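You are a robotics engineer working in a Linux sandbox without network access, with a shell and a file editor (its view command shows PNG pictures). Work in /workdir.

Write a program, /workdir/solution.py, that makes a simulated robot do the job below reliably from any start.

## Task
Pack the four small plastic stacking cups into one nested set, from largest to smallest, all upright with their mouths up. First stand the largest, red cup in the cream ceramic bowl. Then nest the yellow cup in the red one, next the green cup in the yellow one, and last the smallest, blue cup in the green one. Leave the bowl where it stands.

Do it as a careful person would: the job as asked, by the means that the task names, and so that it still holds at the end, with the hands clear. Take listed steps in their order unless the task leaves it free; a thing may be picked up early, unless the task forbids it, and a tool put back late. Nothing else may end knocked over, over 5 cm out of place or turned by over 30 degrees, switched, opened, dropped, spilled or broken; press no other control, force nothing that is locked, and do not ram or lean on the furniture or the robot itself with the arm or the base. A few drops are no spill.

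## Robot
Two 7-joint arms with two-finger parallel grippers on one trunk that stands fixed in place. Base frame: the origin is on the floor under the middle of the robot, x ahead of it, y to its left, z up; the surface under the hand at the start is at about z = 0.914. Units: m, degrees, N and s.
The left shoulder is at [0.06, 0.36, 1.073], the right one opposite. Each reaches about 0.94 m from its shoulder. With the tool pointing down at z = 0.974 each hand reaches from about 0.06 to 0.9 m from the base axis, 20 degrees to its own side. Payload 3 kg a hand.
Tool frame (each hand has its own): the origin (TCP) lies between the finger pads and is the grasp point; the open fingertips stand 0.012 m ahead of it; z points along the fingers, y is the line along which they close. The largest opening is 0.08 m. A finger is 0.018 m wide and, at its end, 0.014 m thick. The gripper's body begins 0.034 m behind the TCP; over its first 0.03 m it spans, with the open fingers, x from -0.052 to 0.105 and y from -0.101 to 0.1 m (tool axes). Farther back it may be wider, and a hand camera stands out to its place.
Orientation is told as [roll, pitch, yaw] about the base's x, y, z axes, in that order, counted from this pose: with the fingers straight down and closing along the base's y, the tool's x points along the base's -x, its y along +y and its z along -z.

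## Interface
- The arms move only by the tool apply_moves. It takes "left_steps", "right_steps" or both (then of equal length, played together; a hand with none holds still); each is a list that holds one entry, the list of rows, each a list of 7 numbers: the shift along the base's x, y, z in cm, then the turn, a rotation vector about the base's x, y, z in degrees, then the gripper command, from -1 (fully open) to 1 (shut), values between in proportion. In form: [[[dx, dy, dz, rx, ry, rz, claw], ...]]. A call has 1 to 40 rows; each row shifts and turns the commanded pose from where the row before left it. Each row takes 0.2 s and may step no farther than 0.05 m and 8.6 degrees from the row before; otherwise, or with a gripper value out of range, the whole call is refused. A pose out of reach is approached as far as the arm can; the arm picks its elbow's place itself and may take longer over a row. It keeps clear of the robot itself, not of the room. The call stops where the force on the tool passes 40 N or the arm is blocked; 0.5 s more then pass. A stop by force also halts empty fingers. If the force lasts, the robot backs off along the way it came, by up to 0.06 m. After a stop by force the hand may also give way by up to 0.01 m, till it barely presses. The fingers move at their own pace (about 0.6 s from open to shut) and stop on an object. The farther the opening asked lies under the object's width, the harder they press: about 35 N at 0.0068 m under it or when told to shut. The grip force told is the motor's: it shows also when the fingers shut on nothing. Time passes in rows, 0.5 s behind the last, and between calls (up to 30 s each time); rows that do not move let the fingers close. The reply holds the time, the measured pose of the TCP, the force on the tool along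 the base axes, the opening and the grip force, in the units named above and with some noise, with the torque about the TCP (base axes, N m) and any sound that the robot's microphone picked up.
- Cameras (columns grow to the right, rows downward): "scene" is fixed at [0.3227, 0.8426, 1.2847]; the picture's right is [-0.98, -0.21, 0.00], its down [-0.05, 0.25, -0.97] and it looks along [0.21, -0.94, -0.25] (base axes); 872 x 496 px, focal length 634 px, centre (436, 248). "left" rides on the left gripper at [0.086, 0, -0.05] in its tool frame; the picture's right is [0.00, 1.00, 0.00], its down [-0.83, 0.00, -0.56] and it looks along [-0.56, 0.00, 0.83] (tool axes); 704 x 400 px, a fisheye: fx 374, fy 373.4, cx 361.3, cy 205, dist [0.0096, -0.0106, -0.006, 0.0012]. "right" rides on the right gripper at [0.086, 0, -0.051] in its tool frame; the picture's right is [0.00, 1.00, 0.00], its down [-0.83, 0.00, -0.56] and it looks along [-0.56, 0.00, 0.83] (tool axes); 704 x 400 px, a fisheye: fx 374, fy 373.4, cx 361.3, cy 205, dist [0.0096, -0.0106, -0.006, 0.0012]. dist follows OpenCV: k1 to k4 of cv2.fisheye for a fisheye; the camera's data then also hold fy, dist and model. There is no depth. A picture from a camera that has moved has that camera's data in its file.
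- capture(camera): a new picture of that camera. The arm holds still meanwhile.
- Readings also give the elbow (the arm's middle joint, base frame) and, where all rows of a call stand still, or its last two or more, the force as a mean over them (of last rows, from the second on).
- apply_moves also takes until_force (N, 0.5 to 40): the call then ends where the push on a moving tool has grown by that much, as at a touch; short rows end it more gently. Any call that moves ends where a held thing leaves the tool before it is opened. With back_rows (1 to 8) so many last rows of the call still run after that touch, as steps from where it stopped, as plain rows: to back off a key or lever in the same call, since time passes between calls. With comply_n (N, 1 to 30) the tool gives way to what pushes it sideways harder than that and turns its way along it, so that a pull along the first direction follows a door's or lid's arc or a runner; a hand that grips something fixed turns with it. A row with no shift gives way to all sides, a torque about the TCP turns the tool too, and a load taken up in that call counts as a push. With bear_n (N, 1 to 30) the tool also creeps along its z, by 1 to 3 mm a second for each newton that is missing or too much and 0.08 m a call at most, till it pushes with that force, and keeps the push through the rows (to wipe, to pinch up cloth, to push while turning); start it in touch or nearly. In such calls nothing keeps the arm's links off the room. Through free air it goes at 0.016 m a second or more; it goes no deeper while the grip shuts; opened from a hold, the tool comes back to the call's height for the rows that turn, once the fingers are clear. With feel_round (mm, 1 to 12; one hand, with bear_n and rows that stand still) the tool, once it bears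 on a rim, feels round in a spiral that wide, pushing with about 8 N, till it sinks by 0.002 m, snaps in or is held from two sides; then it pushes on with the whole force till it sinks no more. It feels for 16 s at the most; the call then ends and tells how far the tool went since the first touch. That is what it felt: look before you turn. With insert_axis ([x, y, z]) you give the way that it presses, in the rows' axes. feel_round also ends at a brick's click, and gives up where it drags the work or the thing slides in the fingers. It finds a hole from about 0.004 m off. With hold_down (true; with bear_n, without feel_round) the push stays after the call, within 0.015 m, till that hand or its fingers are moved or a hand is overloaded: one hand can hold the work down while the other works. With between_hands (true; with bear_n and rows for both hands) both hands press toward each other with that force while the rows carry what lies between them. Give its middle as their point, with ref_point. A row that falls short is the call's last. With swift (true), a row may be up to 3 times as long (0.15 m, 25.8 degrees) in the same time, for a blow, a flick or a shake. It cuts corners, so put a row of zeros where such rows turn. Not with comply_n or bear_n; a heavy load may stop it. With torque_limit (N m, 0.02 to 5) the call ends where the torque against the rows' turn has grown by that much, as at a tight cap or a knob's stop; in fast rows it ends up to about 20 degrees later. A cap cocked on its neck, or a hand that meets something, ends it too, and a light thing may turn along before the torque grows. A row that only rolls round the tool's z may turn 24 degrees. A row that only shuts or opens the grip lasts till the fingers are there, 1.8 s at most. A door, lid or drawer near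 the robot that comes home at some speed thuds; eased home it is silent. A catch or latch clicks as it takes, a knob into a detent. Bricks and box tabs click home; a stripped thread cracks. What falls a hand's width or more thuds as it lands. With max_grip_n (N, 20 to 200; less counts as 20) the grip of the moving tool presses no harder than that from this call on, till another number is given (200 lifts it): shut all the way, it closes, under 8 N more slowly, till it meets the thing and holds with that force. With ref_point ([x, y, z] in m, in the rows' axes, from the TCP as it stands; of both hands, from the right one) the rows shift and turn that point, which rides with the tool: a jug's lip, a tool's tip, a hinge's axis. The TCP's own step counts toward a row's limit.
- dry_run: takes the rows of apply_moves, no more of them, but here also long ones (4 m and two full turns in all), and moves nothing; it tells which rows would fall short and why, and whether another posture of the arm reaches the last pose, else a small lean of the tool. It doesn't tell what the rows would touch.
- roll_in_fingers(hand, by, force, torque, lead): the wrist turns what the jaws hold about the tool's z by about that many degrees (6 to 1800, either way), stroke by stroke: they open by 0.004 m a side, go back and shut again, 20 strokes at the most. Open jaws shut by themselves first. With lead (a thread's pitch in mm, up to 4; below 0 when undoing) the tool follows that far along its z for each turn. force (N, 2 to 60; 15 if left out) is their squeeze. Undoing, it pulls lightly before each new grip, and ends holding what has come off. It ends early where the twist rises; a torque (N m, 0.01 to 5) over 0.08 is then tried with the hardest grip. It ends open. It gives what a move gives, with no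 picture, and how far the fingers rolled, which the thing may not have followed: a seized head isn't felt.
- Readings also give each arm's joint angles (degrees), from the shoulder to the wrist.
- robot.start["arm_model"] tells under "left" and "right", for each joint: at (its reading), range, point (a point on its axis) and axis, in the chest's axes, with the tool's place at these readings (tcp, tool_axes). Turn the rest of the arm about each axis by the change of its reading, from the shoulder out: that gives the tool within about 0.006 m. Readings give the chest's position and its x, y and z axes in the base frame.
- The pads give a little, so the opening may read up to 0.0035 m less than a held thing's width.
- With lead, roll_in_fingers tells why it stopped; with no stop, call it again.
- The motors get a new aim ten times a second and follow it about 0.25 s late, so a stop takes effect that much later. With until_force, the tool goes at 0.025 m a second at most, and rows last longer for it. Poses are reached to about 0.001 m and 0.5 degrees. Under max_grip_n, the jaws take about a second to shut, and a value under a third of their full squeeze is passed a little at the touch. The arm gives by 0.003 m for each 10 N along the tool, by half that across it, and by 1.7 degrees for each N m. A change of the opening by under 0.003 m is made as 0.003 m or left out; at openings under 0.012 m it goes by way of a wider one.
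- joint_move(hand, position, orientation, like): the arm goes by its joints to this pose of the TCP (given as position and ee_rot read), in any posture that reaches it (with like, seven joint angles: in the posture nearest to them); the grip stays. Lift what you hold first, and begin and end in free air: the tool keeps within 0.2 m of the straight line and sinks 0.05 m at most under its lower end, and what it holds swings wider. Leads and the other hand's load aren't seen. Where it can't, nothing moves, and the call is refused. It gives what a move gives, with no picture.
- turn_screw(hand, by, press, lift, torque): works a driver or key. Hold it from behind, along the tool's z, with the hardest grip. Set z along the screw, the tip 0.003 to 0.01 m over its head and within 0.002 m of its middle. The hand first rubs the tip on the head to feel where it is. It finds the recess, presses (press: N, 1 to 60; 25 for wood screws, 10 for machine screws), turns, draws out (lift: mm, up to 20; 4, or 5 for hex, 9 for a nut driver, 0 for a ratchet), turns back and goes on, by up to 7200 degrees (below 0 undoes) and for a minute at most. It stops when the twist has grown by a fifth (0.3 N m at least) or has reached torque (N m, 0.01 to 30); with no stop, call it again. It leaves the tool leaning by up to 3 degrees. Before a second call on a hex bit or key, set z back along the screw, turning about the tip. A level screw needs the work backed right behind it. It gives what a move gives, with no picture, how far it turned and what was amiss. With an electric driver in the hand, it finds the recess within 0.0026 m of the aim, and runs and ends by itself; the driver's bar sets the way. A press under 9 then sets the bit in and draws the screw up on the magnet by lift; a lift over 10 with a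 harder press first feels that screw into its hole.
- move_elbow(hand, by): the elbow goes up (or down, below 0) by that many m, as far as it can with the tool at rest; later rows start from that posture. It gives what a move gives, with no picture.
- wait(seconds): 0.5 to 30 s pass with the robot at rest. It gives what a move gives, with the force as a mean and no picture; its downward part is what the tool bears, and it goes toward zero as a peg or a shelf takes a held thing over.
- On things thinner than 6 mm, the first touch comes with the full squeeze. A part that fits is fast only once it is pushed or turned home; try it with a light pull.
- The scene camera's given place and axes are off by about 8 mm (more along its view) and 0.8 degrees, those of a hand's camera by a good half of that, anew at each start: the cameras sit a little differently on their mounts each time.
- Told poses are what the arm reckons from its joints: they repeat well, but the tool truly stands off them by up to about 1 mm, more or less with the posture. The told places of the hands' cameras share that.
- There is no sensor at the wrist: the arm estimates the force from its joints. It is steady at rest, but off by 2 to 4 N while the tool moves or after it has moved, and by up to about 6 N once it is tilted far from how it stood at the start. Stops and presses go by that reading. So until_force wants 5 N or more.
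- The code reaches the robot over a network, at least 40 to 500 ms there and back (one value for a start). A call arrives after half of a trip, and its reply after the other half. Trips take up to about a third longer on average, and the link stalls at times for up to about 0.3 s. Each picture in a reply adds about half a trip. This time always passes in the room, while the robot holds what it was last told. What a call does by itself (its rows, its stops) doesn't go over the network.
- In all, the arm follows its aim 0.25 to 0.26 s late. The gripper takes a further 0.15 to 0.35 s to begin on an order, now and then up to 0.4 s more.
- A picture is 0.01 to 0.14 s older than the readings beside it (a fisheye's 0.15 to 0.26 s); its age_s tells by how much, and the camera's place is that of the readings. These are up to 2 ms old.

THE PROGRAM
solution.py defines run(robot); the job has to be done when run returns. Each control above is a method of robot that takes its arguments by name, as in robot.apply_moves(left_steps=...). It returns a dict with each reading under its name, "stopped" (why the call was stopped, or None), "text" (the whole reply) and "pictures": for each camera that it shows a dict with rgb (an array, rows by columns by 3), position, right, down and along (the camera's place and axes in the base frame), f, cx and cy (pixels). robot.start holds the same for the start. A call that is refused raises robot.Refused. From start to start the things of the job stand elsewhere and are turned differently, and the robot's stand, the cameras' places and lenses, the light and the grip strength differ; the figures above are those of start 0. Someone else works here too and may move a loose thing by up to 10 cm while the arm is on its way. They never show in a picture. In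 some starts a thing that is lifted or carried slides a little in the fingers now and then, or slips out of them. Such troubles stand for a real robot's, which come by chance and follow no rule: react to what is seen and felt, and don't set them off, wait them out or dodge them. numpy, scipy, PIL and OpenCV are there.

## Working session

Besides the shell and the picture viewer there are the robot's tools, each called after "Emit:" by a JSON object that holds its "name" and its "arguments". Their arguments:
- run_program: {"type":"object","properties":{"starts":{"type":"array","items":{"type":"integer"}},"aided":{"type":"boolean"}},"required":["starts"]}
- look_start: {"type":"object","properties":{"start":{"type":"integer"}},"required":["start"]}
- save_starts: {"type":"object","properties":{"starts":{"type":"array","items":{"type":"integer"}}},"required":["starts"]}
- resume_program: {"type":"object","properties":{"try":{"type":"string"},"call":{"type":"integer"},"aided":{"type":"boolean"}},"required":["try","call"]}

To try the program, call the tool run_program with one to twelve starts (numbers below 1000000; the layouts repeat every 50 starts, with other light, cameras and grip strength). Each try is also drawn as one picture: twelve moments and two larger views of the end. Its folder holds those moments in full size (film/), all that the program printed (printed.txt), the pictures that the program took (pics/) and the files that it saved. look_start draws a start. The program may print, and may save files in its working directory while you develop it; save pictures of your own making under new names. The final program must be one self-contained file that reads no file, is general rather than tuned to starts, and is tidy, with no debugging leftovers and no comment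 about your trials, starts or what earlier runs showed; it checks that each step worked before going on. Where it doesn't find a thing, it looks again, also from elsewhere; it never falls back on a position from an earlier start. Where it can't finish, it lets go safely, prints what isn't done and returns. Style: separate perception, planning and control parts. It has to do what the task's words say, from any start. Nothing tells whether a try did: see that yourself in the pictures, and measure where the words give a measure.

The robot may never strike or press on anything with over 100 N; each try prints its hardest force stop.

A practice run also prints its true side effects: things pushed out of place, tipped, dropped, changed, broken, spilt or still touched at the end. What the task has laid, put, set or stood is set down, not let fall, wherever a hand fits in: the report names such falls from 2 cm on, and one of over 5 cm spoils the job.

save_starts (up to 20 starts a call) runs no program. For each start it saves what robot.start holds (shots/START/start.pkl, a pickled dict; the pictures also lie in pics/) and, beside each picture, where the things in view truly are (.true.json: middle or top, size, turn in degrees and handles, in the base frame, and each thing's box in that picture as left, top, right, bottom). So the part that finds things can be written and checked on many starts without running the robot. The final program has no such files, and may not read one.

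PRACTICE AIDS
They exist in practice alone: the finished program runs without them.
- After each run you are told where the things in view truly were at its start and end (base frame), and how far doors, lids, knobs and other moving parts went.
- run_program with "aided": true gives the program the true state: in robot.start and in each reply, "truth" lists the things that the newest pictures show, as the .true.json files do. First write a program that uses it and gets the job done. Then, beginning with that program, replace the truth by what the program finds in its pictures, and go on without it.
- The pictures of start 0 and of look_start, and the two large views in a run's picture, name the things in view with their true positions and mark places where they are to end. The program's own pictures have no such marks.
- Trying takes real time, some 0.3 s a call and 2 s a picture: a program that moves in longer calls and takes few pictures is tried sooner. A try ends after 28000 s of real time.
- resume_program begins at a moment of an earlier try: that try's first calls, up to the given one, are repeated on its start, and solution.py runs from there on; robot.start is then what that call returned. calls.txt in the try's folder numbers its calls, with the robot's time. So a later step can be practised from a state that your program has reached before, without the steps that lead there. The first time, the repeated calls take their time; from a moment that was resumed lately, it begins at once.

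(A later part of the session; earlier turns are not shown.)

Emit:
{"name": "run_program", "arguments": {"starts": [12,14,15,16,17,18,21,22,23,5,9,24], "aided": true}}

```text
start 12: the program ran to its end; ended at 117 s after 98 calls; force stops 0; side effects: none; picture: runs/009_start12/film.png
truly, at the start (base frame, m): stacking cup middle [0.444, 0.186, 0.948], turned 1.0 degrees; side bowl middle [0.444, 0.055, 0.94], turned -102.0 degrees; stacking cup middle [0.661, -0.215, 0.943], turned 147.0 degrees; stacking cup middle [0.646, 0.206, 0.939], turned 35.0 degrees; stacking cup middle [0.856, -0.053, 0.934], turned -157.0 degrees
truly, at the end (base frame, m): stacking cup middle [0.445, 0.055, 0.961], turned -14.0 degrees; side bowl middle [0.444, 0.055, 0.94], turned -102.0 degrees; stacking cup middle [0.445, 0.055, 0.961], turned 180.0 degrees; stacking cup middle [0.446, 0.055, 0.96], turned 10.0 degrees; stacking cup middle [0.446, 0.056, 0.96], turned -131.0 degrees

start 14: the program ran to its end; ended at 136 s after 104 calls; force stops 0; side effects: none; picture: runs/009_start14/film.png
truly, at the start (base frame, m): stacking cup middle [0.488, 0.382, 0.948], turned -33.0 degrees; side bowl middle [0.38, 0.097, 0.94], turned -48.0 degrees; stacking cup middle [0.441, -0.303, 0.943], turned -159.0 degrees; stacking cup middle [0.795, 0.182, 0.939], turned 111.0 degrees; stacking cup middle [0.73, -0.007, 0.934], turned 129.0 degrees; pothos cutting middle [0.846, -0.486, 1.029], turned 90.0 degrees
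truly, at the end (base frame, m): stacking cup middle [0.38, 0.097, 0.961], turned -77.0 degrees; side bowl middle [0.38, 0.097, 0.94], turned -48.0 degrees; stacking cup middle [0.381, 0.098, 0.961], turned -115.0 degrees; stacking cup middle [0.381, 0.099, 0.96], turned 72.0 degrees; stacking cup middle [0.382, 0.099, 0.96], turned 147.0 degrees
MOVED at close green

start 15: the program ran to its end; ended at 120 s after 98 calls; force stops 0; side effects: none; picture: runs/009_start15/film.png
truly, at the start (base frame, m): stacking cup middle [0.514, 0.246, 0.948], turned 102.0 degrees; side bowl middle [0.668, -0.011, 0.94], turned -58.0 degrees; stacking cup middle [0.502, -0.372, 0.943], turned -6.0 degrees; stacking cup middle [0.696, 0.189, 0.939], turned 13.0 degrees; stacking cup middle [0.763, -0.336, 0.934], turned 30.0 degrees
truly, at the end (base frame, m): stacking cup middle [0.668, -0.011, 0.961], turned 83.0 degrees; side bowl middle [0.668, -0.011, 0.94], turned -58.0 degrees; stacking cup middle [0.668, -0.011, 0.961], turned 29.0 degrees; stacking cup middle [0.667, -0.011, 0.96], turned -2.0 degrees; stacking cup middle [0.668, -0.01, 0.96], turned 57.0 degrees; wrap top drawer middle [0.659, -0.29, 0.77], slid to 0.0 (shut 0.0, open 0.43)
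truly, parts that move: serving drawer slides from 0 (shut) to 430 (open) mm: 0 at the start, 0 to 0 on the way, 0 at the end; wrap top drawer slides from 0 (shut) to 430 (open) mm: 0 at the start, 0 to 0 on the way, 0 at the end; wrap second drawer slides from 0 (shut) to 430 (open) mm: 0 at the start, 0 to 0 on the way, 0 at the end

start 16: the program ran to its end; ended at 146 s after 104 calls; force stops 0; side effects: none; picture: runs/009_start16/film.png
truly, at the start (base frame, m): stacking cup middle [0.418, 0.373, 0.948], turned 13.0 degrees; side bowl middle [0.418, 0.111, 0.94], turned 56.0 degrees; stacking cup middle [0.667, -0.199, 0.943], turned 150.0 degrees; stacking cup middle [0.607, 0.269, 0.939], turned -35.0 degrees; stacking cup middle [0.786, -0.122, 0.934], turned -81.0 degrees
truly, at the end (base frame, m): stacking cup middle [0.418, 0.111, 0.961], turned -24.0 degrees; side bowl middle [0.418, 0.111, 0.94], turned 56.0 degrees; stacking cup middle [0.418, 0.111, 0.961], turned 177.0 degrees; stacking cup middle [0.418, 0.111, 0.96], turned -61.0 degrees; stacking cup middle [0.418, 0.112, 0.96], turned -45.0 degrees
MOVED at close yellow

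start 17: the program ran to its end; ended at 120 s after 97 calls; force stops 0; side effects: none; picture: runs/009_start17/film.png
truly, at the start (base frame, m): stacking cup middle [0.543, 0.039, 0.948], turned -70.0 degrees; side bowl middle [0.799, -0.017, 0.94], turned -150.0 degrees; stacking cup middle [0.544, -0.335, 0.943], turned -179.0 degrees; stacking cup middle [0.872, 0.162, 0.939], turned 79.0 degrees; stacking cup middle [0.891, -0.428, 0.934], turned 71.0 degrees
truly, at the end (base frame, m): stacking cup middle [0.799, -0.017, 0.961], turned -85.0 degrees; side bowl middle [0.799, -0.017, 0.94], turned -150.0 degrees; stacking cup middle [0.8, -0.017, 0.961], turned -156.0 degrees; stacking cup middle [0.8, -0.017, 0.96], turned 66.0 degrees; stacking cup middle [0.8, -0.017, 0.96], turned 103.0 degrees; wrap top drawer middle [0.659, -0.29, 0.77], slid to 0.0 (shut 0.0, open 0.43)
truly, parts that move: wrap top drawer slides from 0 (shut) to 430 (open) mm: 0 at the start, 0 to 0 on the way, 0 at the end; serving drawer slides from 0 (shut) to 430 (open) mm: 0 at the start, 0 to 0 on the way, 0 at the end; wrap second drawer slides from 0 (shut) to 430 (open) mm: 0 at the start, 0 to 0 on the way, 0 at the end

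start 18: the program ran to its end; ended at 146 s after 104 calls; force stops 0; side effects: none; picture: runs/009_start18/film.png
truly, at the start (base frame, m): stacking cup middle [0.74, 0.361, 0.948], turned 178.0 degrees; side bowl middle [0.558, -0.008, 0.94], turned 179.0 degrees; stacking cup middle [0.699, -0.189, 0.943], turned 131.0 degrees; stacking cup middle [0.88, 0.16, 0.939], turned -140.0 degrees; stacking cup middle [0.803, -0.119, 0.934], turned -52.0 degrees
truly, at the end (base frame, m): stacking cup middle [0.558, -0.008, 0.961], turned 137.0 degrees; side bowl middle [0.558, -0.008, 0.94], turned 179.0 degrees; stacking cup middle [0.558, -0.008, 0.961], turned 151.0 degrees; stacking cup middle [0.559, -0.008, 0.96], turned -163.0 degrees; stacking cup middle [0.56, -0.008, 0.96], turned -34.0 degrees
MOVED at close red

start 21: the program ran to its end; ended at 119 s after 98 calls; force stops 0; side effects: none; picture: runs/009_start21/film.png
truly, at the start (base frame, m): stacking cup middle [0.567, 0.134, 0.948], turned 99.0 degrees; side bowl middle [0.58, -0.049, 0.94], turned 122.0 degrees; stacking cup middle [0.747, -0.258, 0.943], turned -84.0 degrees; stacking cup middle [0.786, 0.329, 0.939], turned 41.0 degrees; stacking cup middle [0.794, -0.032, 0.934], turned 14.0 degrees; paper plate middle [0.81, -0.475, 0.924], turned 90.0 degrees; chocolate cookie middle [0.818, -0.482, 0.924], turned 90.0 degrees
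truly, at the end (base frame, m): stacking cup middle [0.58, -0.049, 0.961], turned 84.0 degrees; side bowl middle [0.58, -0.049, 0.94], turned 122.0 degrees; stacking cup middle [0.581, -0.049, 0.961], turned -62.0 degrees; stacking cup middle [0.581, -0.048, 0.96], turned 5.0 degrees; stacking cup middle [0.58, -0.049, 0.96], turned 20.0 degrees

start 22: the program ran to its end; ended at 102 s after 102 calls; force stops 0; side effects: none; picture: runs/009_start22/film.png
truly, at the start (base frame, m): stacking cup middle [0.549, 0.069, 0.948], turned 154.0 degrees; side bowl middle [0.595, -0.087, 0.94], turned -134.0 degrees; stacking cup middle [0.559, -0.314, 0.943], turned -63.0 degrees; stacking cup middle [0.832, -0.077, 0.939], turned 145.0 degrees; stacking cup middle [0.749, -0.165, 0.934], turned -99.0 degrees
truly, at the end (base frame, m): stacking cup middle [0.595, -0.087, 0.961], turned 145.0 degrees; side bowl middle [0.595, -0.087, 0.94], turned -134.0 degrees; stacking cup middle [0.596, -0.087, 0.961], turned -41.0 degrees; stacking cup middle [0.596, -0.087, 0.96], turned 152.0 degrees; stacking cup middle [0.597, -0.088, 0.96], turned -89.0 degrees
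MOVED at close red

start 23: the program ran to its end; ended at 116 s after 104 calls; force stops 0; side effects: none; picture: runs/009_start23/film.png
truly, at the start (base frame, m): stacking cup middle [0.406, 0.357, 0.948], turned 77.0 degrees; side bowl middle [0.539, 0.137, 0.94], turned -35.0 degrees; stacking cup middle [0.523, -0.359, 0.943], turned 117.0 degrees; stacking cup middle [0.688, 0.194, 0.939], turned -86.0 degrees; stacking cup middle [0.837, -0.164, 0.934], turned 75.0 degrees
truly, at the end (base frame, m): stacking cup middle [0.54, 0.138, 0.961], turned 53.0 degrees; side bowl middle [0.54, 0.138, 0.94], turned -36.0 degrees; stacking cup middle [0.54, 0.139, 0.961], turned 174.0 degrees; stacking cup middle [0.539, 0.138, 0.96], turned -80.0 degrees; stacking cup middle [0.539, 0.139, 0.96], turned 107.0 degrees
MOVED at close yellow

start 5: the program ran to its end; ended at 101 s after 97 calls; force stops 0; side effects: none; picture: runs/009_start5/film.png
truly, at the start (base frame, m): stacking cup middle [0.594, -0.118, 0.948], turned -174.0 degrees; side bowl middle [0.772, -0.085, 0.94], turned -68.0 degrees; stacking cup middle [0.646, -0.531, 0.943], turned -157.0 degrees; stacking cup middle [0.761, 0.148, 0.939], turned -18.0 degrees; stacking cup middle [0.904, -0.238, 0.934], turned 54.0 degrees
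truly, at the end (base frame, m): stacking cup middle [0.772, -0.085, 0.961], turned -177.0 degrees; side bowl middle [0.772, -0.085, 0.94], turned -68.0 degrees; stacking cup middle [0.772, -0.085, 0.961], turned -124.0 degrees; stacking cup middle [0.773, -0.085, 0.96], turned -33.0 degrees; stacking cup middle [0.772, -0.085, 0.96], turned 69.0 degrees

start 9: the program ran to its end; ended at 145 s after 98 calls; force stops 0; side effects: none; picture: runs/009_start9/film.png
truly, at the start (base frame, m): stacking cup middle [0.575, 0.075, 0.948], turned 18.0 degrees; side bowl middle [0.423, 0.051, 0.94], turned 78.0 degrees; stacking cup middle [0.663, -0.293, 0.943], turned -178.0 degrees; stacking cup middle [0.691, 0.267, 0.939], turned -10.0 degrees; stacking cup middle [0.768, -0.124, 0.934], turned -157.0 degrees; wrap top drawer middle [0.559, -0.19, 0.77], slid to 0.0 (shut 0.0, open 0.43)
truly, at the end (base frame, m): stacking cup middle [0.423, 0.051, 0.961], turned 7.0 degrees; side bowl middle [0.423, 0.051, 0.94], turned 78.0 degrees; stacking cup middle [0.423, 0.05, 0.961], turned -133.0 degrees; stacking cup middle [0.422, 0.05, 0.96], turned -35.0 degrees; stacking cup middle [0.422, 0.05, 0.96], turned -100.0 degrees; wrap top drawer middle [0.559, -0.19, 0.77], slid to 0.0 (shut 0.0, open 0.43)
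truly, parts that move: wrap top drawer slides from 0 (shut) to 430 (open) mm: 0 at the start, 0 to 0 on the way, 0 at the end; serving drawer slides from 0 (shut) to 430 (open) mm: 0 at the start, 0 to 0 on the way, 0 at the end; wrap second drawer slides from 0 (shut) to 430 (open) mm: 0 at the start, 0 to 0 on the way, 0 at the end

start 24: the program ran to its end; ended at 122 s after 96 calls; force stops 0; side effects: none; picture: runs/009_start24/film.png
truly, at the start (base frame, m): stacking cup middle [0.663, 0.298, 0.948], turned -67.0 degrees; side bowl middle [0.546, 0.006, 0.94], turned -20.0 degrees; stacking cup middle [0.73, -0.3, 0.943], turned -85.0 degrees; stacking cup middle [0.789, -0.082, 0.939], turned -154.0 degrees; stacking cup middle [0.935, -0.363, 0.934], turned 29.0 degrees
truly, at the end (base frame, m): stacking cup middle [0.546, 0.006, 0.961], turned -97.0 degrees; side bowl middle [0.546, 0.006, 0.94], turned -20.0 degrees; stacking cup middle [0.546, 0.006, 0.961], turned -52.0 degrees; stacking cup middle [0.545, 0.006, 0.96], turned -139.0 degrees; stacking cup middle [0.545, 0.006, 0.96], turned 63.0 degrees
```

```bash
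cd /workdir; cat > sheet.py <<'E'
import pickle,sys,numpy as np,cv2
d=pickle.load(open(sys.argv[1]+'/data.pkl','rb'))
sel=[x for x in d if len(sys.argv)<3 or any(k in x['tag'] for k in sys.argv[2:])]
T=[]
for x in sel:
    im=cv2.resize(x['cam']['rgb'],(440,250),interpolation=cv2.INTER_AREA)[:,:,::-1].copy(); cv2.putText(im,x['tag']+' '+x['hand'],(5,18),0,.55,(0,255,255),2); T.append(im)
while len(T)%4: T.append(T[0]*0)
cv2.imwrite('v/a.png',np.vstack([np.hstack(T[i:i+4]) for i in range(0,len(T),4)]))
E
python3 sheet.py runs/008_start19 start side back red green; grep -A42 "= green" runs/008_start19/log.txt | sed -E 's/0000000[0-9]+//; s/9999999[0-9]+//; s/; the commanded.*//' | cut -c1-150
```

```text
===== green left 44
go right t 68.2 [0.4992, -0.5007, 1.2197] [-0.1, 9.6, 162.3] F [0.2, -0.3, 0.1] w 0.023 0.0248 0.1 None 
go left t 72.3 [0.9399, 0.1584, 1.0501] [-0.2, 44.1, 167.0] F [-1.4, 2.0, -1.1] w 0.0045 0.0053 0.1 None 
     [9.4, 55.1, 6.1, 54.4, -8.1, 26.7, -176.3] [-0.0009 -0.0007  0.0001]
   TRUE green [0.963, 0.154, 0.939] yaw 124.0 tilt 0 [0.914, 0.964]
go left t 74.1 [0.9609, 0.1546, 0.9889] [-0.1, 44.0, 167.0] F [-2.9, -0.6, 0.1] w 0.0045 0.0053 0.1 None 
     [10.3, 69.9, 6.4, 36.4, -8.3, 29.9, -177.3] [ 0.0006 -0.     -0.0005]
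   TRUE green [0.963, 0.154, 0.939] yaw 124.0 tilt 0 [0.914, 0.964]
go left t 75.8 [0.96, 0.1552, 0.9644] [-0.2, 44.1, 167.0] F [-1.4, -1.6, -1.1] w 0.0045 0.0053 0.1 None 
     [10.2, 71.1, 6.4, 37.9, -8.7, 27.2, -177.0] [-0.0003  0.0006 -0.    ]
   TRUE green [0.963, 0.154, 0.939] yaw 124.0 tilt 0 [0.914, 0.964]
grip left t 77.5 [0.9597, 0.1551, 0.966] [0.4, 44.0, 167.4] F [-3.2, 0.6, 2.1] w 0.0235 0.0227 0.2 None 
grip left t 83.3 [0.9597, 0.1552, 0.9662] [0.2, 44.1, 167.2] F [-3.5, 0.9, 2.2] w 0.0305 0.0259 0.0 None 
go left t 85.3 [0.9597, 0.1545, 1.053] [0.4, 44.0, 167.3] F [-2.9, -0.6, -1.7] w 0.0305 0.0259 0.0 None 
     [11.1, 72.1, 7.1, 23.0, -7.5, 41.1, -178.6] [-0.0006 -0.0001 -0.002 ]
   TRUE green [0.962, 0.154, 1.026] yaw 121.0 tilt 1 [1.0, 1.051]
go left t 90.4 [0.4656, 0.041, 1.075] [-0.6, 43.8, 141.8] F [-0.5, -1.1, -0.1] w 0.0305 0.0262 0.1 None 
     [29.2, -15.5, 13.6, 153.6, 23.2, -2.4, -197.6] [0.     0.0004 0.    ]
   TRUE green [0.467, 0.039, 1.048] yaw 96.0 tilt 0 [1.023, 1.073]
   TRUE bowl [0.507, 0.008, 0.94] yaw -153.0 tilt 0 [0.914, 0.965]
go left t 92.0 [0.5049, 0.0096, 1.0553] [0.0, 44.1, 141.6] F [-0.3, 1.4, -0.9] w 0.0305 0.0262 0.2 None 
     [36.5, -4.3, 4.2, 146.1, 13.1, -6.0, -191.2] [ 0.0001 -0.0001  0.0003]
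   TRUE green [0.506, 0.008, 1.028] yaw 95.0 tilt 1 [1.003, 1.053]
go left t 94.3 [0.5052, 0.0086, 0.9928] [0.2, 43.8, 141.9] F [-0.5, -1.6, -0.6] w 0.0305 0.0262 0.1 None 
     [39.5, 4.5, -1.8, 147.5, -2.2, -15.7, -178.1] [ 0.0004 -0.0011 -0.0006]
go left t 96.1 [0.5056, 0.0091, 0.9898] [0.2, 43.7, 141.8] F [-1.4, -0.6, -0.5] w 0.0305 0.0262 0.1 stopped in row 5 (left hand): the force on the too
     [39.3, 5.0, -1.7, 147.4, -2.6, -16.2, -177.8] [ 0.0008 -0.0006  0.0124]
   TRUE green [0.507, 0.007, 0.963] yaw 96.0 tilt 0 [0.937, 0.988]
grip left t 98.1 [0.5052, 0.0093, 0.9896] [0.2, 44.0, 142.1] F [-0.9, -0.8, 1.4] w 0.0125 0.0126 0.1 None 
go left t 99.5 [0.5043, 0.009, 1.0303] [0.3, 43.9, 142.1] F [-1.3, -1.1, -0.3] w 0.0125 0.0126 0.0 None 
     [40.5, -1.2, -1.9, 147.1, 1.5, -9.9, -181.0] [-0.0005 -0.0007  0.0003]
go left t 100.6 [0.482, 0.0284, 1.0794] [-0.6, 44.3, 141.0] F [0.2, -0.1, -1.0] w 0.0125 0.0126 0.1 None 
     [38.2, -12.4, 0.0, 150.9, 0.1, -2.8, -180.7] [ 0.0007  0.0001 -0.0006]
   TRUE green [0.506, 0.007, 0.96] yaw 96.0 tilt 3 [0.933, 0.987]
   TRUE bowl [0.507, 0.008, 0.94] yaw -153.0 tilt 0 [0.914, 0.965]
===== blue right 12
go left t 104.8 [0.499, 0.5012, 1.2209] [0.2, 9.5, -162.3] F [-0.1, -1.2, 0.3] w 0.0125 0.0126 0.0 None 
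go right t 108.8 [0.7544, -0.146, 1.0512] [0.2, 11.8, -162.6] F [-0.3, -1.4, 2.2] w 0 0.0 20.7 None 
     [14.2, 26.5, 3.6, 88.0, -2.2, 53.8, -179.0] [-0.0002 -0.0007  0.0012]
   TRUE blue [0.775, -0.139, 0.934] yaw 147.0 tilt 0 [0.914, 0.955]
go right t 111.1 [0.7749, -0.1387, 0.98] [-0.2, 12.2, -163.2] F [-1.2, -1.2, 1.7] w 0 0.0 20.4 None 
     [14.0, 34.3, 4.0, 86.4, -2.9, 47.2, -178.1] [ 0.0012  0.0007 -0.0008]
   TRUE blue [0.775, -0.139, 0.934] yaw 147.0 tilt 0 [0.914, 0.955]
```

View /workdir/v/a.png

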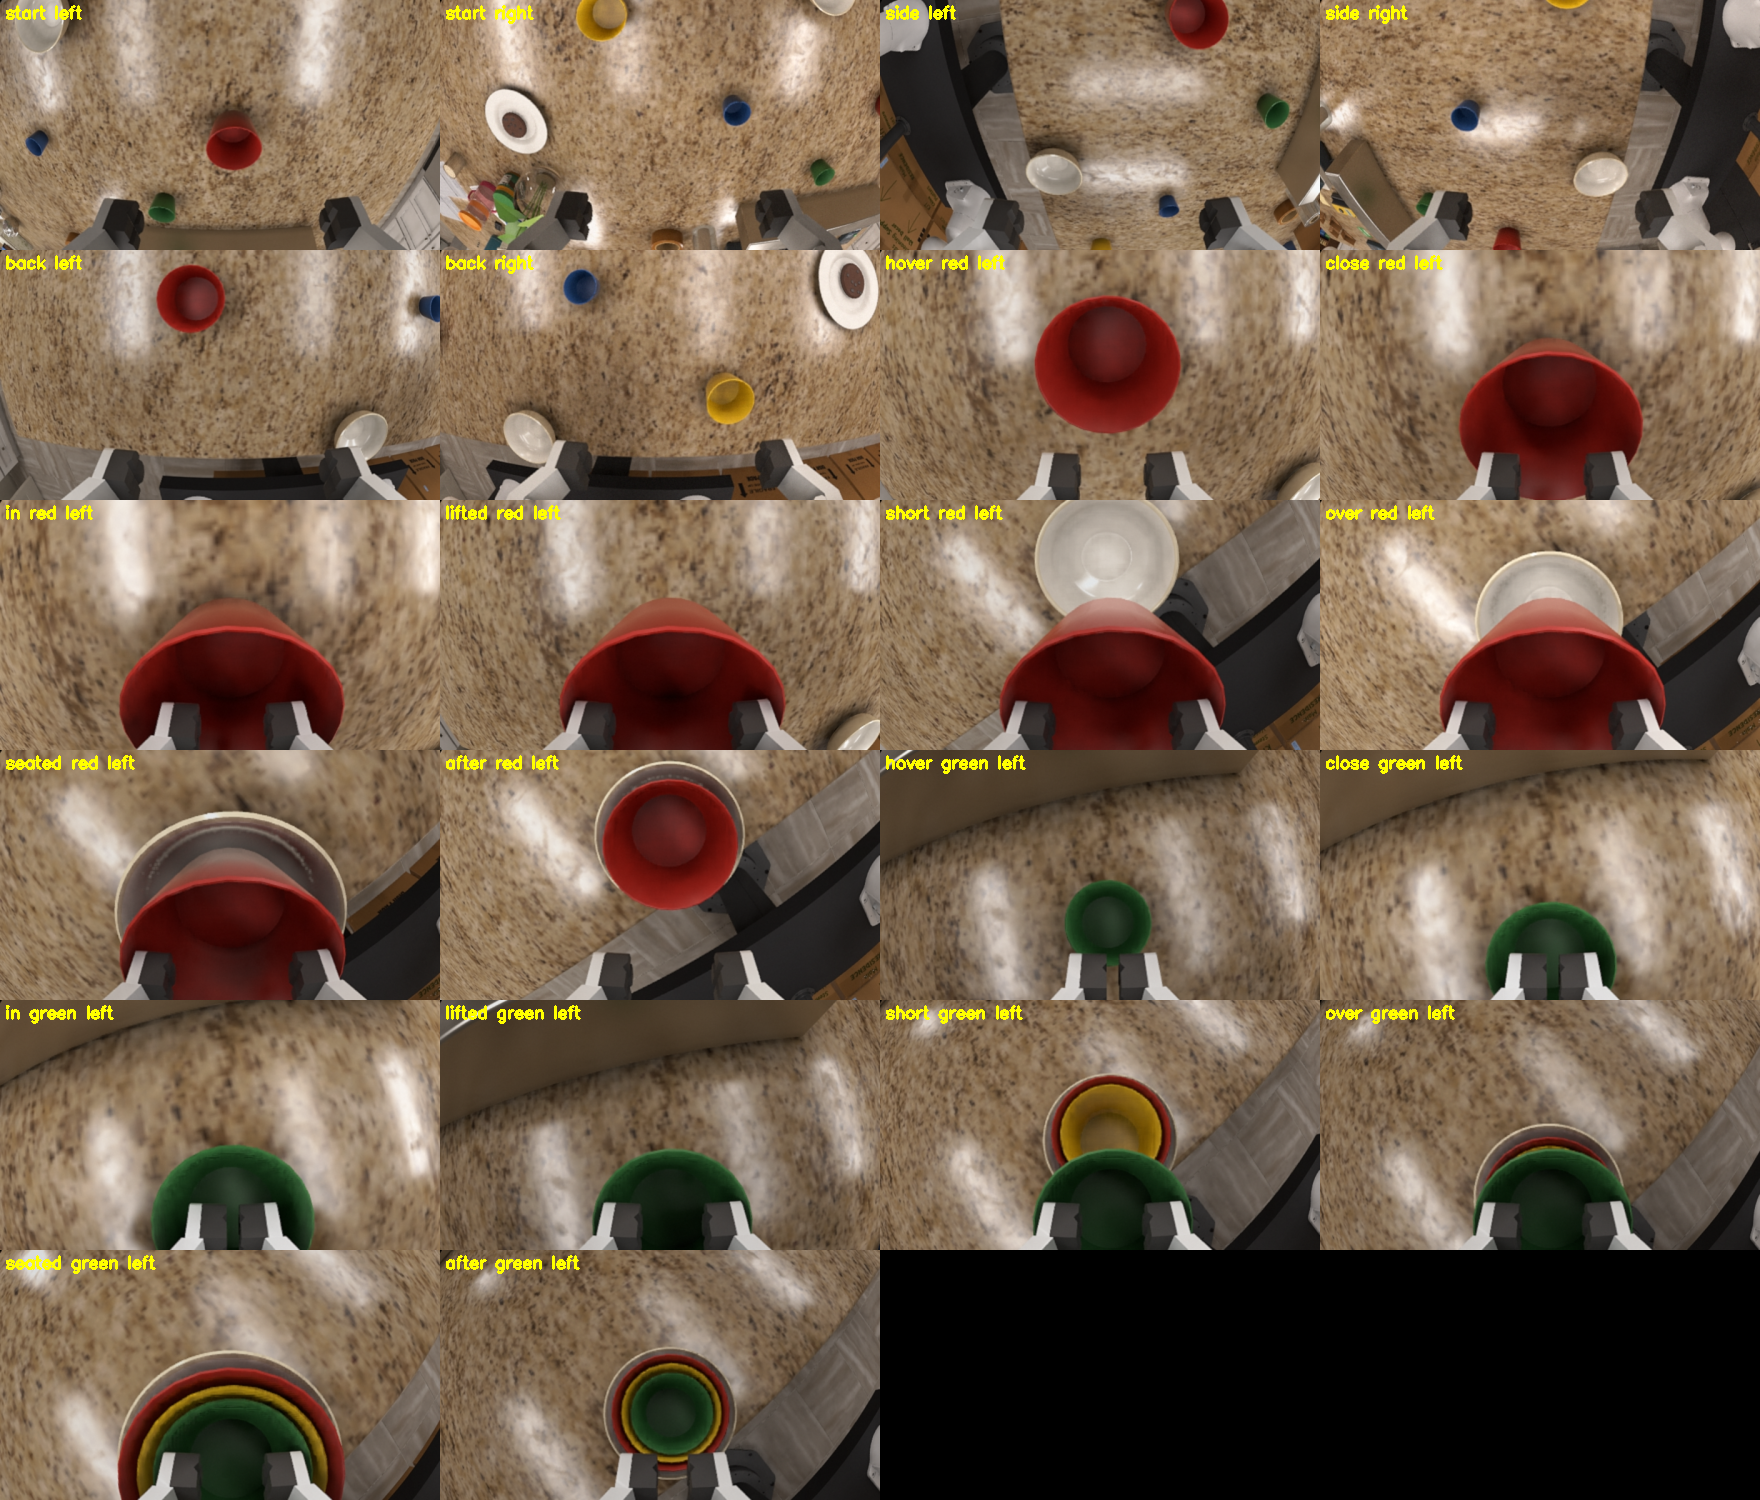

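```bash
cd /workdir && ls && cat devlib.py && cat e.py && cat ortho.py && cat sheet.py
```

```text
crop.py
devlib.py
e.py
mont.py
offs.pkl
ortho.py
pics
runs
sheet.py
shots
solution.py
start0
tab.py
v
import numpy as np, json
from scipy.spatial.transform import Rotation as Rot
R0=np.diag([-1.,1,-1])
SH={'left':np.array([0.06,0.36,1.073]),'right':np.array([0.06,-0.36,1.073])}
NAMES={0.09:'red',0.078:'yellow',0.066:'green',0.054:'blue',0.12:'bowl'}
def RR(yaw,tilt=0): return Rot.from_euler('z',yaw,degrees=True).as_matrix()@Rot.from_euler('y',tilt,degrees=True).as_matrix()@R0
def claw(w): return 1-2*w/0.08
class Dev:
    def __init__(s,robot): s.robot=robot; s.r=robot.start; s.T={}; s.truth(s.r); s.w={'left':.08,'right':.08}
    def truth(s,r):
        for t in r.get('truth') or []:
            if t['name'] in('stacking cup','side bowl'): s.T[NAMES[t['size'][0]]]=t
    def look(s,cam='scene'):
        r=s.robot.capture(camera=cam); s.truth(r); return r
    def pose(s,h):
        r=s.r; return np.array(r[h+'_position']),Rot.from_euler('xyz',r[h+'_ee_rot'],degrees=True).as_matrix()@R0
    def show(s,tag,h):
        r=s.r; print(tag,h,'t',r['time_s'],r[h+'_position'],r[h+'_ee_rot'],'F',r[h+'_ft_force'],'w',s.w[h],r[h+'_grip_width'],r[h+'_grip_force'],r['stopped'],r.get('sound',''))
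    def rows(s,h,p,R,w,step=0.04,rv=None):
        p0,Rc=s.pose(h); d=np.array(p)-p0
        if rv is None: rv=Rot.from_matrix(R@Rc.T).as_rotvec(degrees=True) if R is not None else [0,0,0]
        rv=np.array(rv,float)
        n=max(1,int(np.ceil(np.linalg.norm(d)/step)),int(np.ceil(np.linalg.norm(rv)/8)))
        return [[float(x) for x in (*(d/n*100),*(rv/n),claw(w))]]*n
    def go(s,h,p,R=None,w=None,rv=None,step=0.04,extra=0,**k):
        if w is not None: s.w[h]=w
        w=s.w[h]
        s.r=s.robot.apply_moves(**{h+'_steps':[s.rows(h,p,R,w,step,rv)+[[0,0,0,0,0,0,float(claw(w))]]*extra]},**k); s.show('go',h); return s.r
    def grip(s,h,w,n=1,**k):
        s.w[h]=w
        s.r=s.robot.apply_moves(**{h+'_steps':[[[0,0,0,0,0,0,float(claw(w))]]*n]},**k); s.show('grip',h); return s.r[h+'_grip_width']
    def tell(s,n):
        t=s.T[n]; print('   TRUE',n,t['centre'],'yaw',t['yaw'],'tilt',t['tilt'],t['foot_top_z'])
import pickle, builtins
LOG=open('log.txt','w')
def print(*a): builtins.print(*a,file=LOG,flush=True)
H={'red':.068,'yellow':.059,'green':.05,'blue':.041}
W0={'red':.047,'yellow':.036,'green':.0245,'blue':.012}
FOOT={'red':.927,'yellow':.9315,'green':.935,'blue':.939}
def reach(t):
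    th=np.radians(t); dz=0.97+0.207*np.cos(th)-0.088*np.sin(th)-1.073
    return np.sqrt(0.7194**2-dz**2)+0.088*np.cos(th)+0.207*np.sin(th)
def need(h,c):
    d=np.linalg.norm((np.array(c)-SH[h])[:2])
    for t in range(0,46,2):
        if reach(t)-(0.025 if t<20 else 0.012 if t<36 else 0.002 if t<44 else -0.004)>d: return t
    return 99
def head(h,c): return np.degrees(np.arctan2(*(np.array(c)-SH[h])[1::-1]))
def run(robot):
    D=Dev(robot); cur=None; data=[]
    def keep(tag,r,h):
        data.append(dict(tag=tag,hand=h,cam=r['pictures'][h],pos=r[h+'_position'],rot=r[h+'_ee_rot'],w=r[h+'_grip_width'],truth=dict(D.T)))
    def snap(tag,h):
        keep(tag,{**D.r,**D.look(h)},h)
    for h in SH: keep('start',robot.start,h)
    for tag,x,z,lean in (('side',0.62,1.25,0),('back',0.68,1.22,15)):
        st={}
        for h,s in (('left',1),('right',-1)):
            p0,R=D.pose(h); d=np.array([x,0.27*s,z])-p0
            Rt=RR(-s*(90 if tag=='side' else 180),lean); rv=Rot.from_matrix(Rt@R.T).as_rotvec(degrees=True)
            st[h+'_steps']=[[[float(v) for v in (*(d*100/12),*(rv/12),-1)]]*12]
        D.r=robot.apply_moves(**st)
        for h in SH: snap(tag,h); D.show(tag,h)
    PARK={'left':[0.50,0.50,1.22],'right':[0.50,-0.50,1.22]}
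    def go(h,p,y,t,w=None,**k):
        r=D.go(h,p,RR(y,t),w,**k); print('    ',r[h+'_joint angles'],np.round(np.array(r[h+'_position'])-p,4)); return r
    def tcp(h,c,top,t):
        a=head(h,c); u=np.array([np.cos(np.radians(a)),np.sin(np.radians(a)),0]); th=np.radians(t)
        y=a-180
        depth=0.012-0.003*t/35
        tip=np.array([c[0],c[1],top-depth])+u*0.4*(depth+0.009*np.sin(th))*np.tan(th)
        return tip-0.012*RR(y,t)[:,2],y,u
    try:
     for name in H:
      for attempt in range(3):
        D.look(); c=D.T[name]['centre']; b=D.T['bowl']['centre']
        if D.T[name]['tilt']>8: print('TIPPED',name); builtins.print('TIPPED'); return
        h=min(SH,key=lambda h:(max(need(h,c),need(h,b)),np.linalg.norm(np.array(c)-SH[h])))
        t=max(need(h,c),need(h,b),12); print('=====',name,h,t)
        if t>45: builtins.print('FAR'); return
        if cur!=h:
            o='left' if h=='right' else 'right'
            D.go(o,PARK[o],RR(head(o,PARK[o])+180,10)); cur=h
        p,y,u=tcp(h,c,D.T[name]['foot_top_z'][1],t)
        go(h,np.array([p[0],p[1],1.05])-0.02*u,y,t,max(0,W0[name]-0.02)); snap('hover '+name,h); D.tell(name)
        c=D.T[name]['centre']; p,y,u=tcp(h,c,D.T[name]['foot_top_z'][1],t)
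        go(h,[p[0],p[1],p[2]+0.025],y,t); snap('close '+name,h); D.tell(name)
        if np.linalg.norm(np.array(c)-D.T[name]['centre'])>0.003: builtins.print('MOVED at close',name); go(h,[p[0],p[1],1.05],y,t); continue
        go(h,p,y,t,step=0.015); snap('in '+name,h); D.tell(name)
        if np.linalg.norm(np.array(c)-D.T[name]['centre'])>0.003: builtins.print('MOVED at in',name); go(h,[p[0],p[1],1.05],y,t); continue
        D.grip(h,W0[name]-0.001); D.grip(h,W0[name]+0.006)
        zc=1.005+H[name]
        go(h,[p[0],p[1],zc],y,t,step=0.02); lost=D.r['stopped']; snap('lifted '+name,h); D.tell(name)
        if lost or D.T[name]['foot_top_z'][0]<0.95: builtins.print('LOST lift',name); continue
        q,y,u=tcp(h,b,FOOT[name]+H[name],t)
        go(h,np.array([q[0],q[1],zc+0.02])-0.05*u,y,t,step=0.03); lost=D.r['stopped']; snap('short '+name,h); D.tell(name); D.tell('bowl')
        if lost or D.T[name]['foot_top_z'][0]<0.95: builtins.print('LOST carry',name); continue
        i=list(H).index(name); b=D.T['bowl' if i==0 else list(H)[i-1]]['centre']
        q,y,u=tcp(h,b,FOOT[name]+H[name],t)
        go(h,[q[0],q[1],zc],y,t); snap('over '+name,h); D.tell(name)
        dz=D.r[h+'_position'][2]-D.T[name]['foot_top_z'][1]
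        if abs(dz)>0.003 or D.T[name]['tilt']>2: builtins.print('SLID',name,dz,D.T[name]['tilt'])
        go(h,q+[0,0,0.008],y,t,step=0.015)
        go(h,q-[0,0,0.008],y,t,step=0.002,until_force=6); snap('seated '+name,h); D.tell(name)
        D.grip(h,max(0,W0[name]-0.012),2)
        go(h,np.array([q[0],q[1],1.03]),y,t,step=0.02)
        go(h,np.array([q[0],q[1],1.08])-0.03*u,y,t); snap('after '+name,h); D.tell(name); D.tell('bowl')
        break
    finally:
        pickle.dump(data,open('data.pkl','wb'))
import pickle,json,numpy as np,cv2
def project(cam,P):
    d=P-cam['position']; x=d@cam['right']; y=d@cam['down']; z=d@cam['along']
    if cam.get('model')=='fisheye':
        r=np.hypot(x,y); th=np.arctan2(r,z); k=cam['dist']; t2=th*th
        s=th*(1+t2*(k[0]+t2*(k[1]+t2*(k[2]+t2*k[3]))))/np.maximum(r,1e-9)
        s=np.where(th<1.3,s,1e6)
        return np.stack([cam['f']*x*s+cam['cx'],cam['fy']*y*s+cam['cy']],-1)
    z=np.maximum(z,1e-6)
    return np.stack([cam['f']*x/z+cam['cx'],cam['f']*y/z+cam['cy']],-1)
res=0.002
X,Y=np.meshgrid(np.arange(0.1,1.5,res),np.arange(-1.1,0.9,res),indexing='ij')
def ortho(cam,off=(0,0),z=0.914):
    uv=project(cam,np.stack([X+off[0],Y+off[1],np.full_like(X,z)],-1)).astype(np.float32)
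    im=cv2.remap(cam['rgb'],uv[...,0],uv[...,1],cv2.INTER_LINEAR)
    return im
def hp(im):
    g=im.mean(2).astype(np.float32); m=(g>0).astype(np.float32)
    h=(cv2.GaussianBlur(g,(0,0),1.5)-cv2.GaussianBlur(g,(0,0),6))/(cv2.GaussianBlur(g,(0,0),6)+10)
    return np.clip(h,-.1,.1)*cv2.erode(m,np.ones((25,25)))
if __name__=='__main__':
    S=[pickle.load(open(f'shots/{n}/start.pkl','rb')) for n in range(40)]
    ref=hp(ortho(S[0]['pictures']['right']))+hp(ortho(S[0]['pictures']['left']))
    offs={}
    for n,s in enumerate(S):
        a=hp(ortho(s['pictures']['right']))+hp(ortho(s['pictures']['left']))
        c=np.fft.irfft2(np.fft.rfft2(a)*np.conj(np.fft.rfft2(ref)),a.shape); c=np.fft.fftshift(c)
        i,j=np.unravel_index(c.argmax(),c.shape)
        o=np.array([i-a.shape[0]//2,j-a.shape[1]//2])*res; offs[n]=np.round(o/0.05)*0.05
        print(n,o,round(c.max()/c.std(),1))
    pickle.dump(offs,open('offs.pkl','wb'))
    st=np.array([ortho(s['pictures'][c],offs[n]) for n,s in enumerate(S[:20]) for c in('left','right')],dtype=np.float16)
    st[st.sum(-1)==0]=np.nan
    med=np.nan_to_num(np.nanmedian(st.astype(np.float32),0)).astype(np.uint8)[:,:,::-1].copy()
    col={0.09:(0,0,255),0.078:(0,255,255),0.066:(0,200,0),0.054:(255,0,0),0.12:(255,255,255)}
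    for n in range(40):
        for t in json.load(open(f'shots/{n}/pics/000_scene.true.json'))['things']:
            if 'size' not in t: continue
            p=np.array(t['centre'][:2])-offs[n]
            cv2.circle(med,(int((p[1]+1.1)/res),int((p[0]-0.1)/res)),int(t['size'][0]/2/res),col.get(t['size'][0],(255,0,255)),1)
    for x in np.arange(0.2,1.5,0.1): cv2.putText(med,'%.1f'%x,(0,int((x-.1)/res)),0,.5,(255,255,255))
    for y in np.arange(-1,0.9,0.1): cv2.putText(med,'|%.1f'%y,(int((y+1.1)/res),15),0,.4,(255,255,255))
    cv2.imwrite('v/a.png',cv2.resize(med,None,fx=1.5,fy=1.5))
import pickle,sys,numpy as np,cv2
d=pickle.load(open(sys.argv[1]+'/data.pkl','rb'))
sel=[x for x in d if len(sys.argv)<3 or any(k in x['tag'] for k in sys.argv[2:])]
T=[]
for x in sel:
    im=cv2.resize(x['cam']['rgb'],(440,250),interpolation=cv2.INTER_AREA)[:,:,::-1].copy(); cv2.putText(im,x['tag']+' '+x['hand'],(5,18),0,.55,(0,255,255),2); T.append(im)
while len(T)%4: T.append(T[0]*0)
cv2.imwrite('v/a.png',np.vstack([np.hstack(T[i:i+4]) for i in range(0,len(T),4)]))
```

```bash
cd /workdir && ls runs && python3 sheet.py runs/009_start12 && cat shots/0/pics/000_right.true.json | head -80
```

```text
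003_start2
004_start6
005_start0
006_start0
006_start1
006_start10
006_start11
006_start2
006_start3
006_start4
006_start5
006_start6
006_start7
006_start8
006_start9
007_start12
007_start13
007_start14
007_start15
007_start16
007_start17
007_start18
007_start19
007_start20
007_start21
007_start22
007_start23
008_start13
008_start19
008_start20
009_start12
009_start14
009_start15
009_start16
009_start17
009_start18
009_start21
009_start22
009_start23
009_start24
009_start5
009_start9
{"time_s": 0.0, "things": [{"name": "stacking cup", "centre": [0.532, 0.331, 0.948], "size": [0.09, 0.086, 0.068], "yaw": 70.0, "tilt": 0, "foot_top_z": [0.914, 0.982], "box": [690, -5, 771, 108]}, {"name": "side bowl", "centre": [0.4, 0.047, 0.94], "size": [0.12, 0.117, 0.051], "yaw": -165.0, "tilt": 0, "foot_top_z": [0.914, 0.965], "box": [499, -196, 687, -29]}, {"name": "stacking cup", "centre": [0.596, -0.296, 0.943], "size": [0.078, 0.074, 0.059], "yaw": -91.0, "tilt": 0, "foot_top_z": [0.914, 0.973], "box": [169, 7, 265, 100]}, {"name": "stacking cup", "centre": [0.741, 0.267, 0.939], "size": [0.066, 0.063, 0.05], "yaw": -106.0, "tilt": 0, "foot_top_z": [0.914, 0.964], "box": [644, 157, 692, 212]}, {"name": "stacking cup", "centre": [0.823, -0.03, 0.934], "size": [0.054, 0.051, 0.041], "yaw": -50.0, "tilt": 0, "foot_top_z": [0.914, 0.955], "box": [449, 208, 494, 257]}]}
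```

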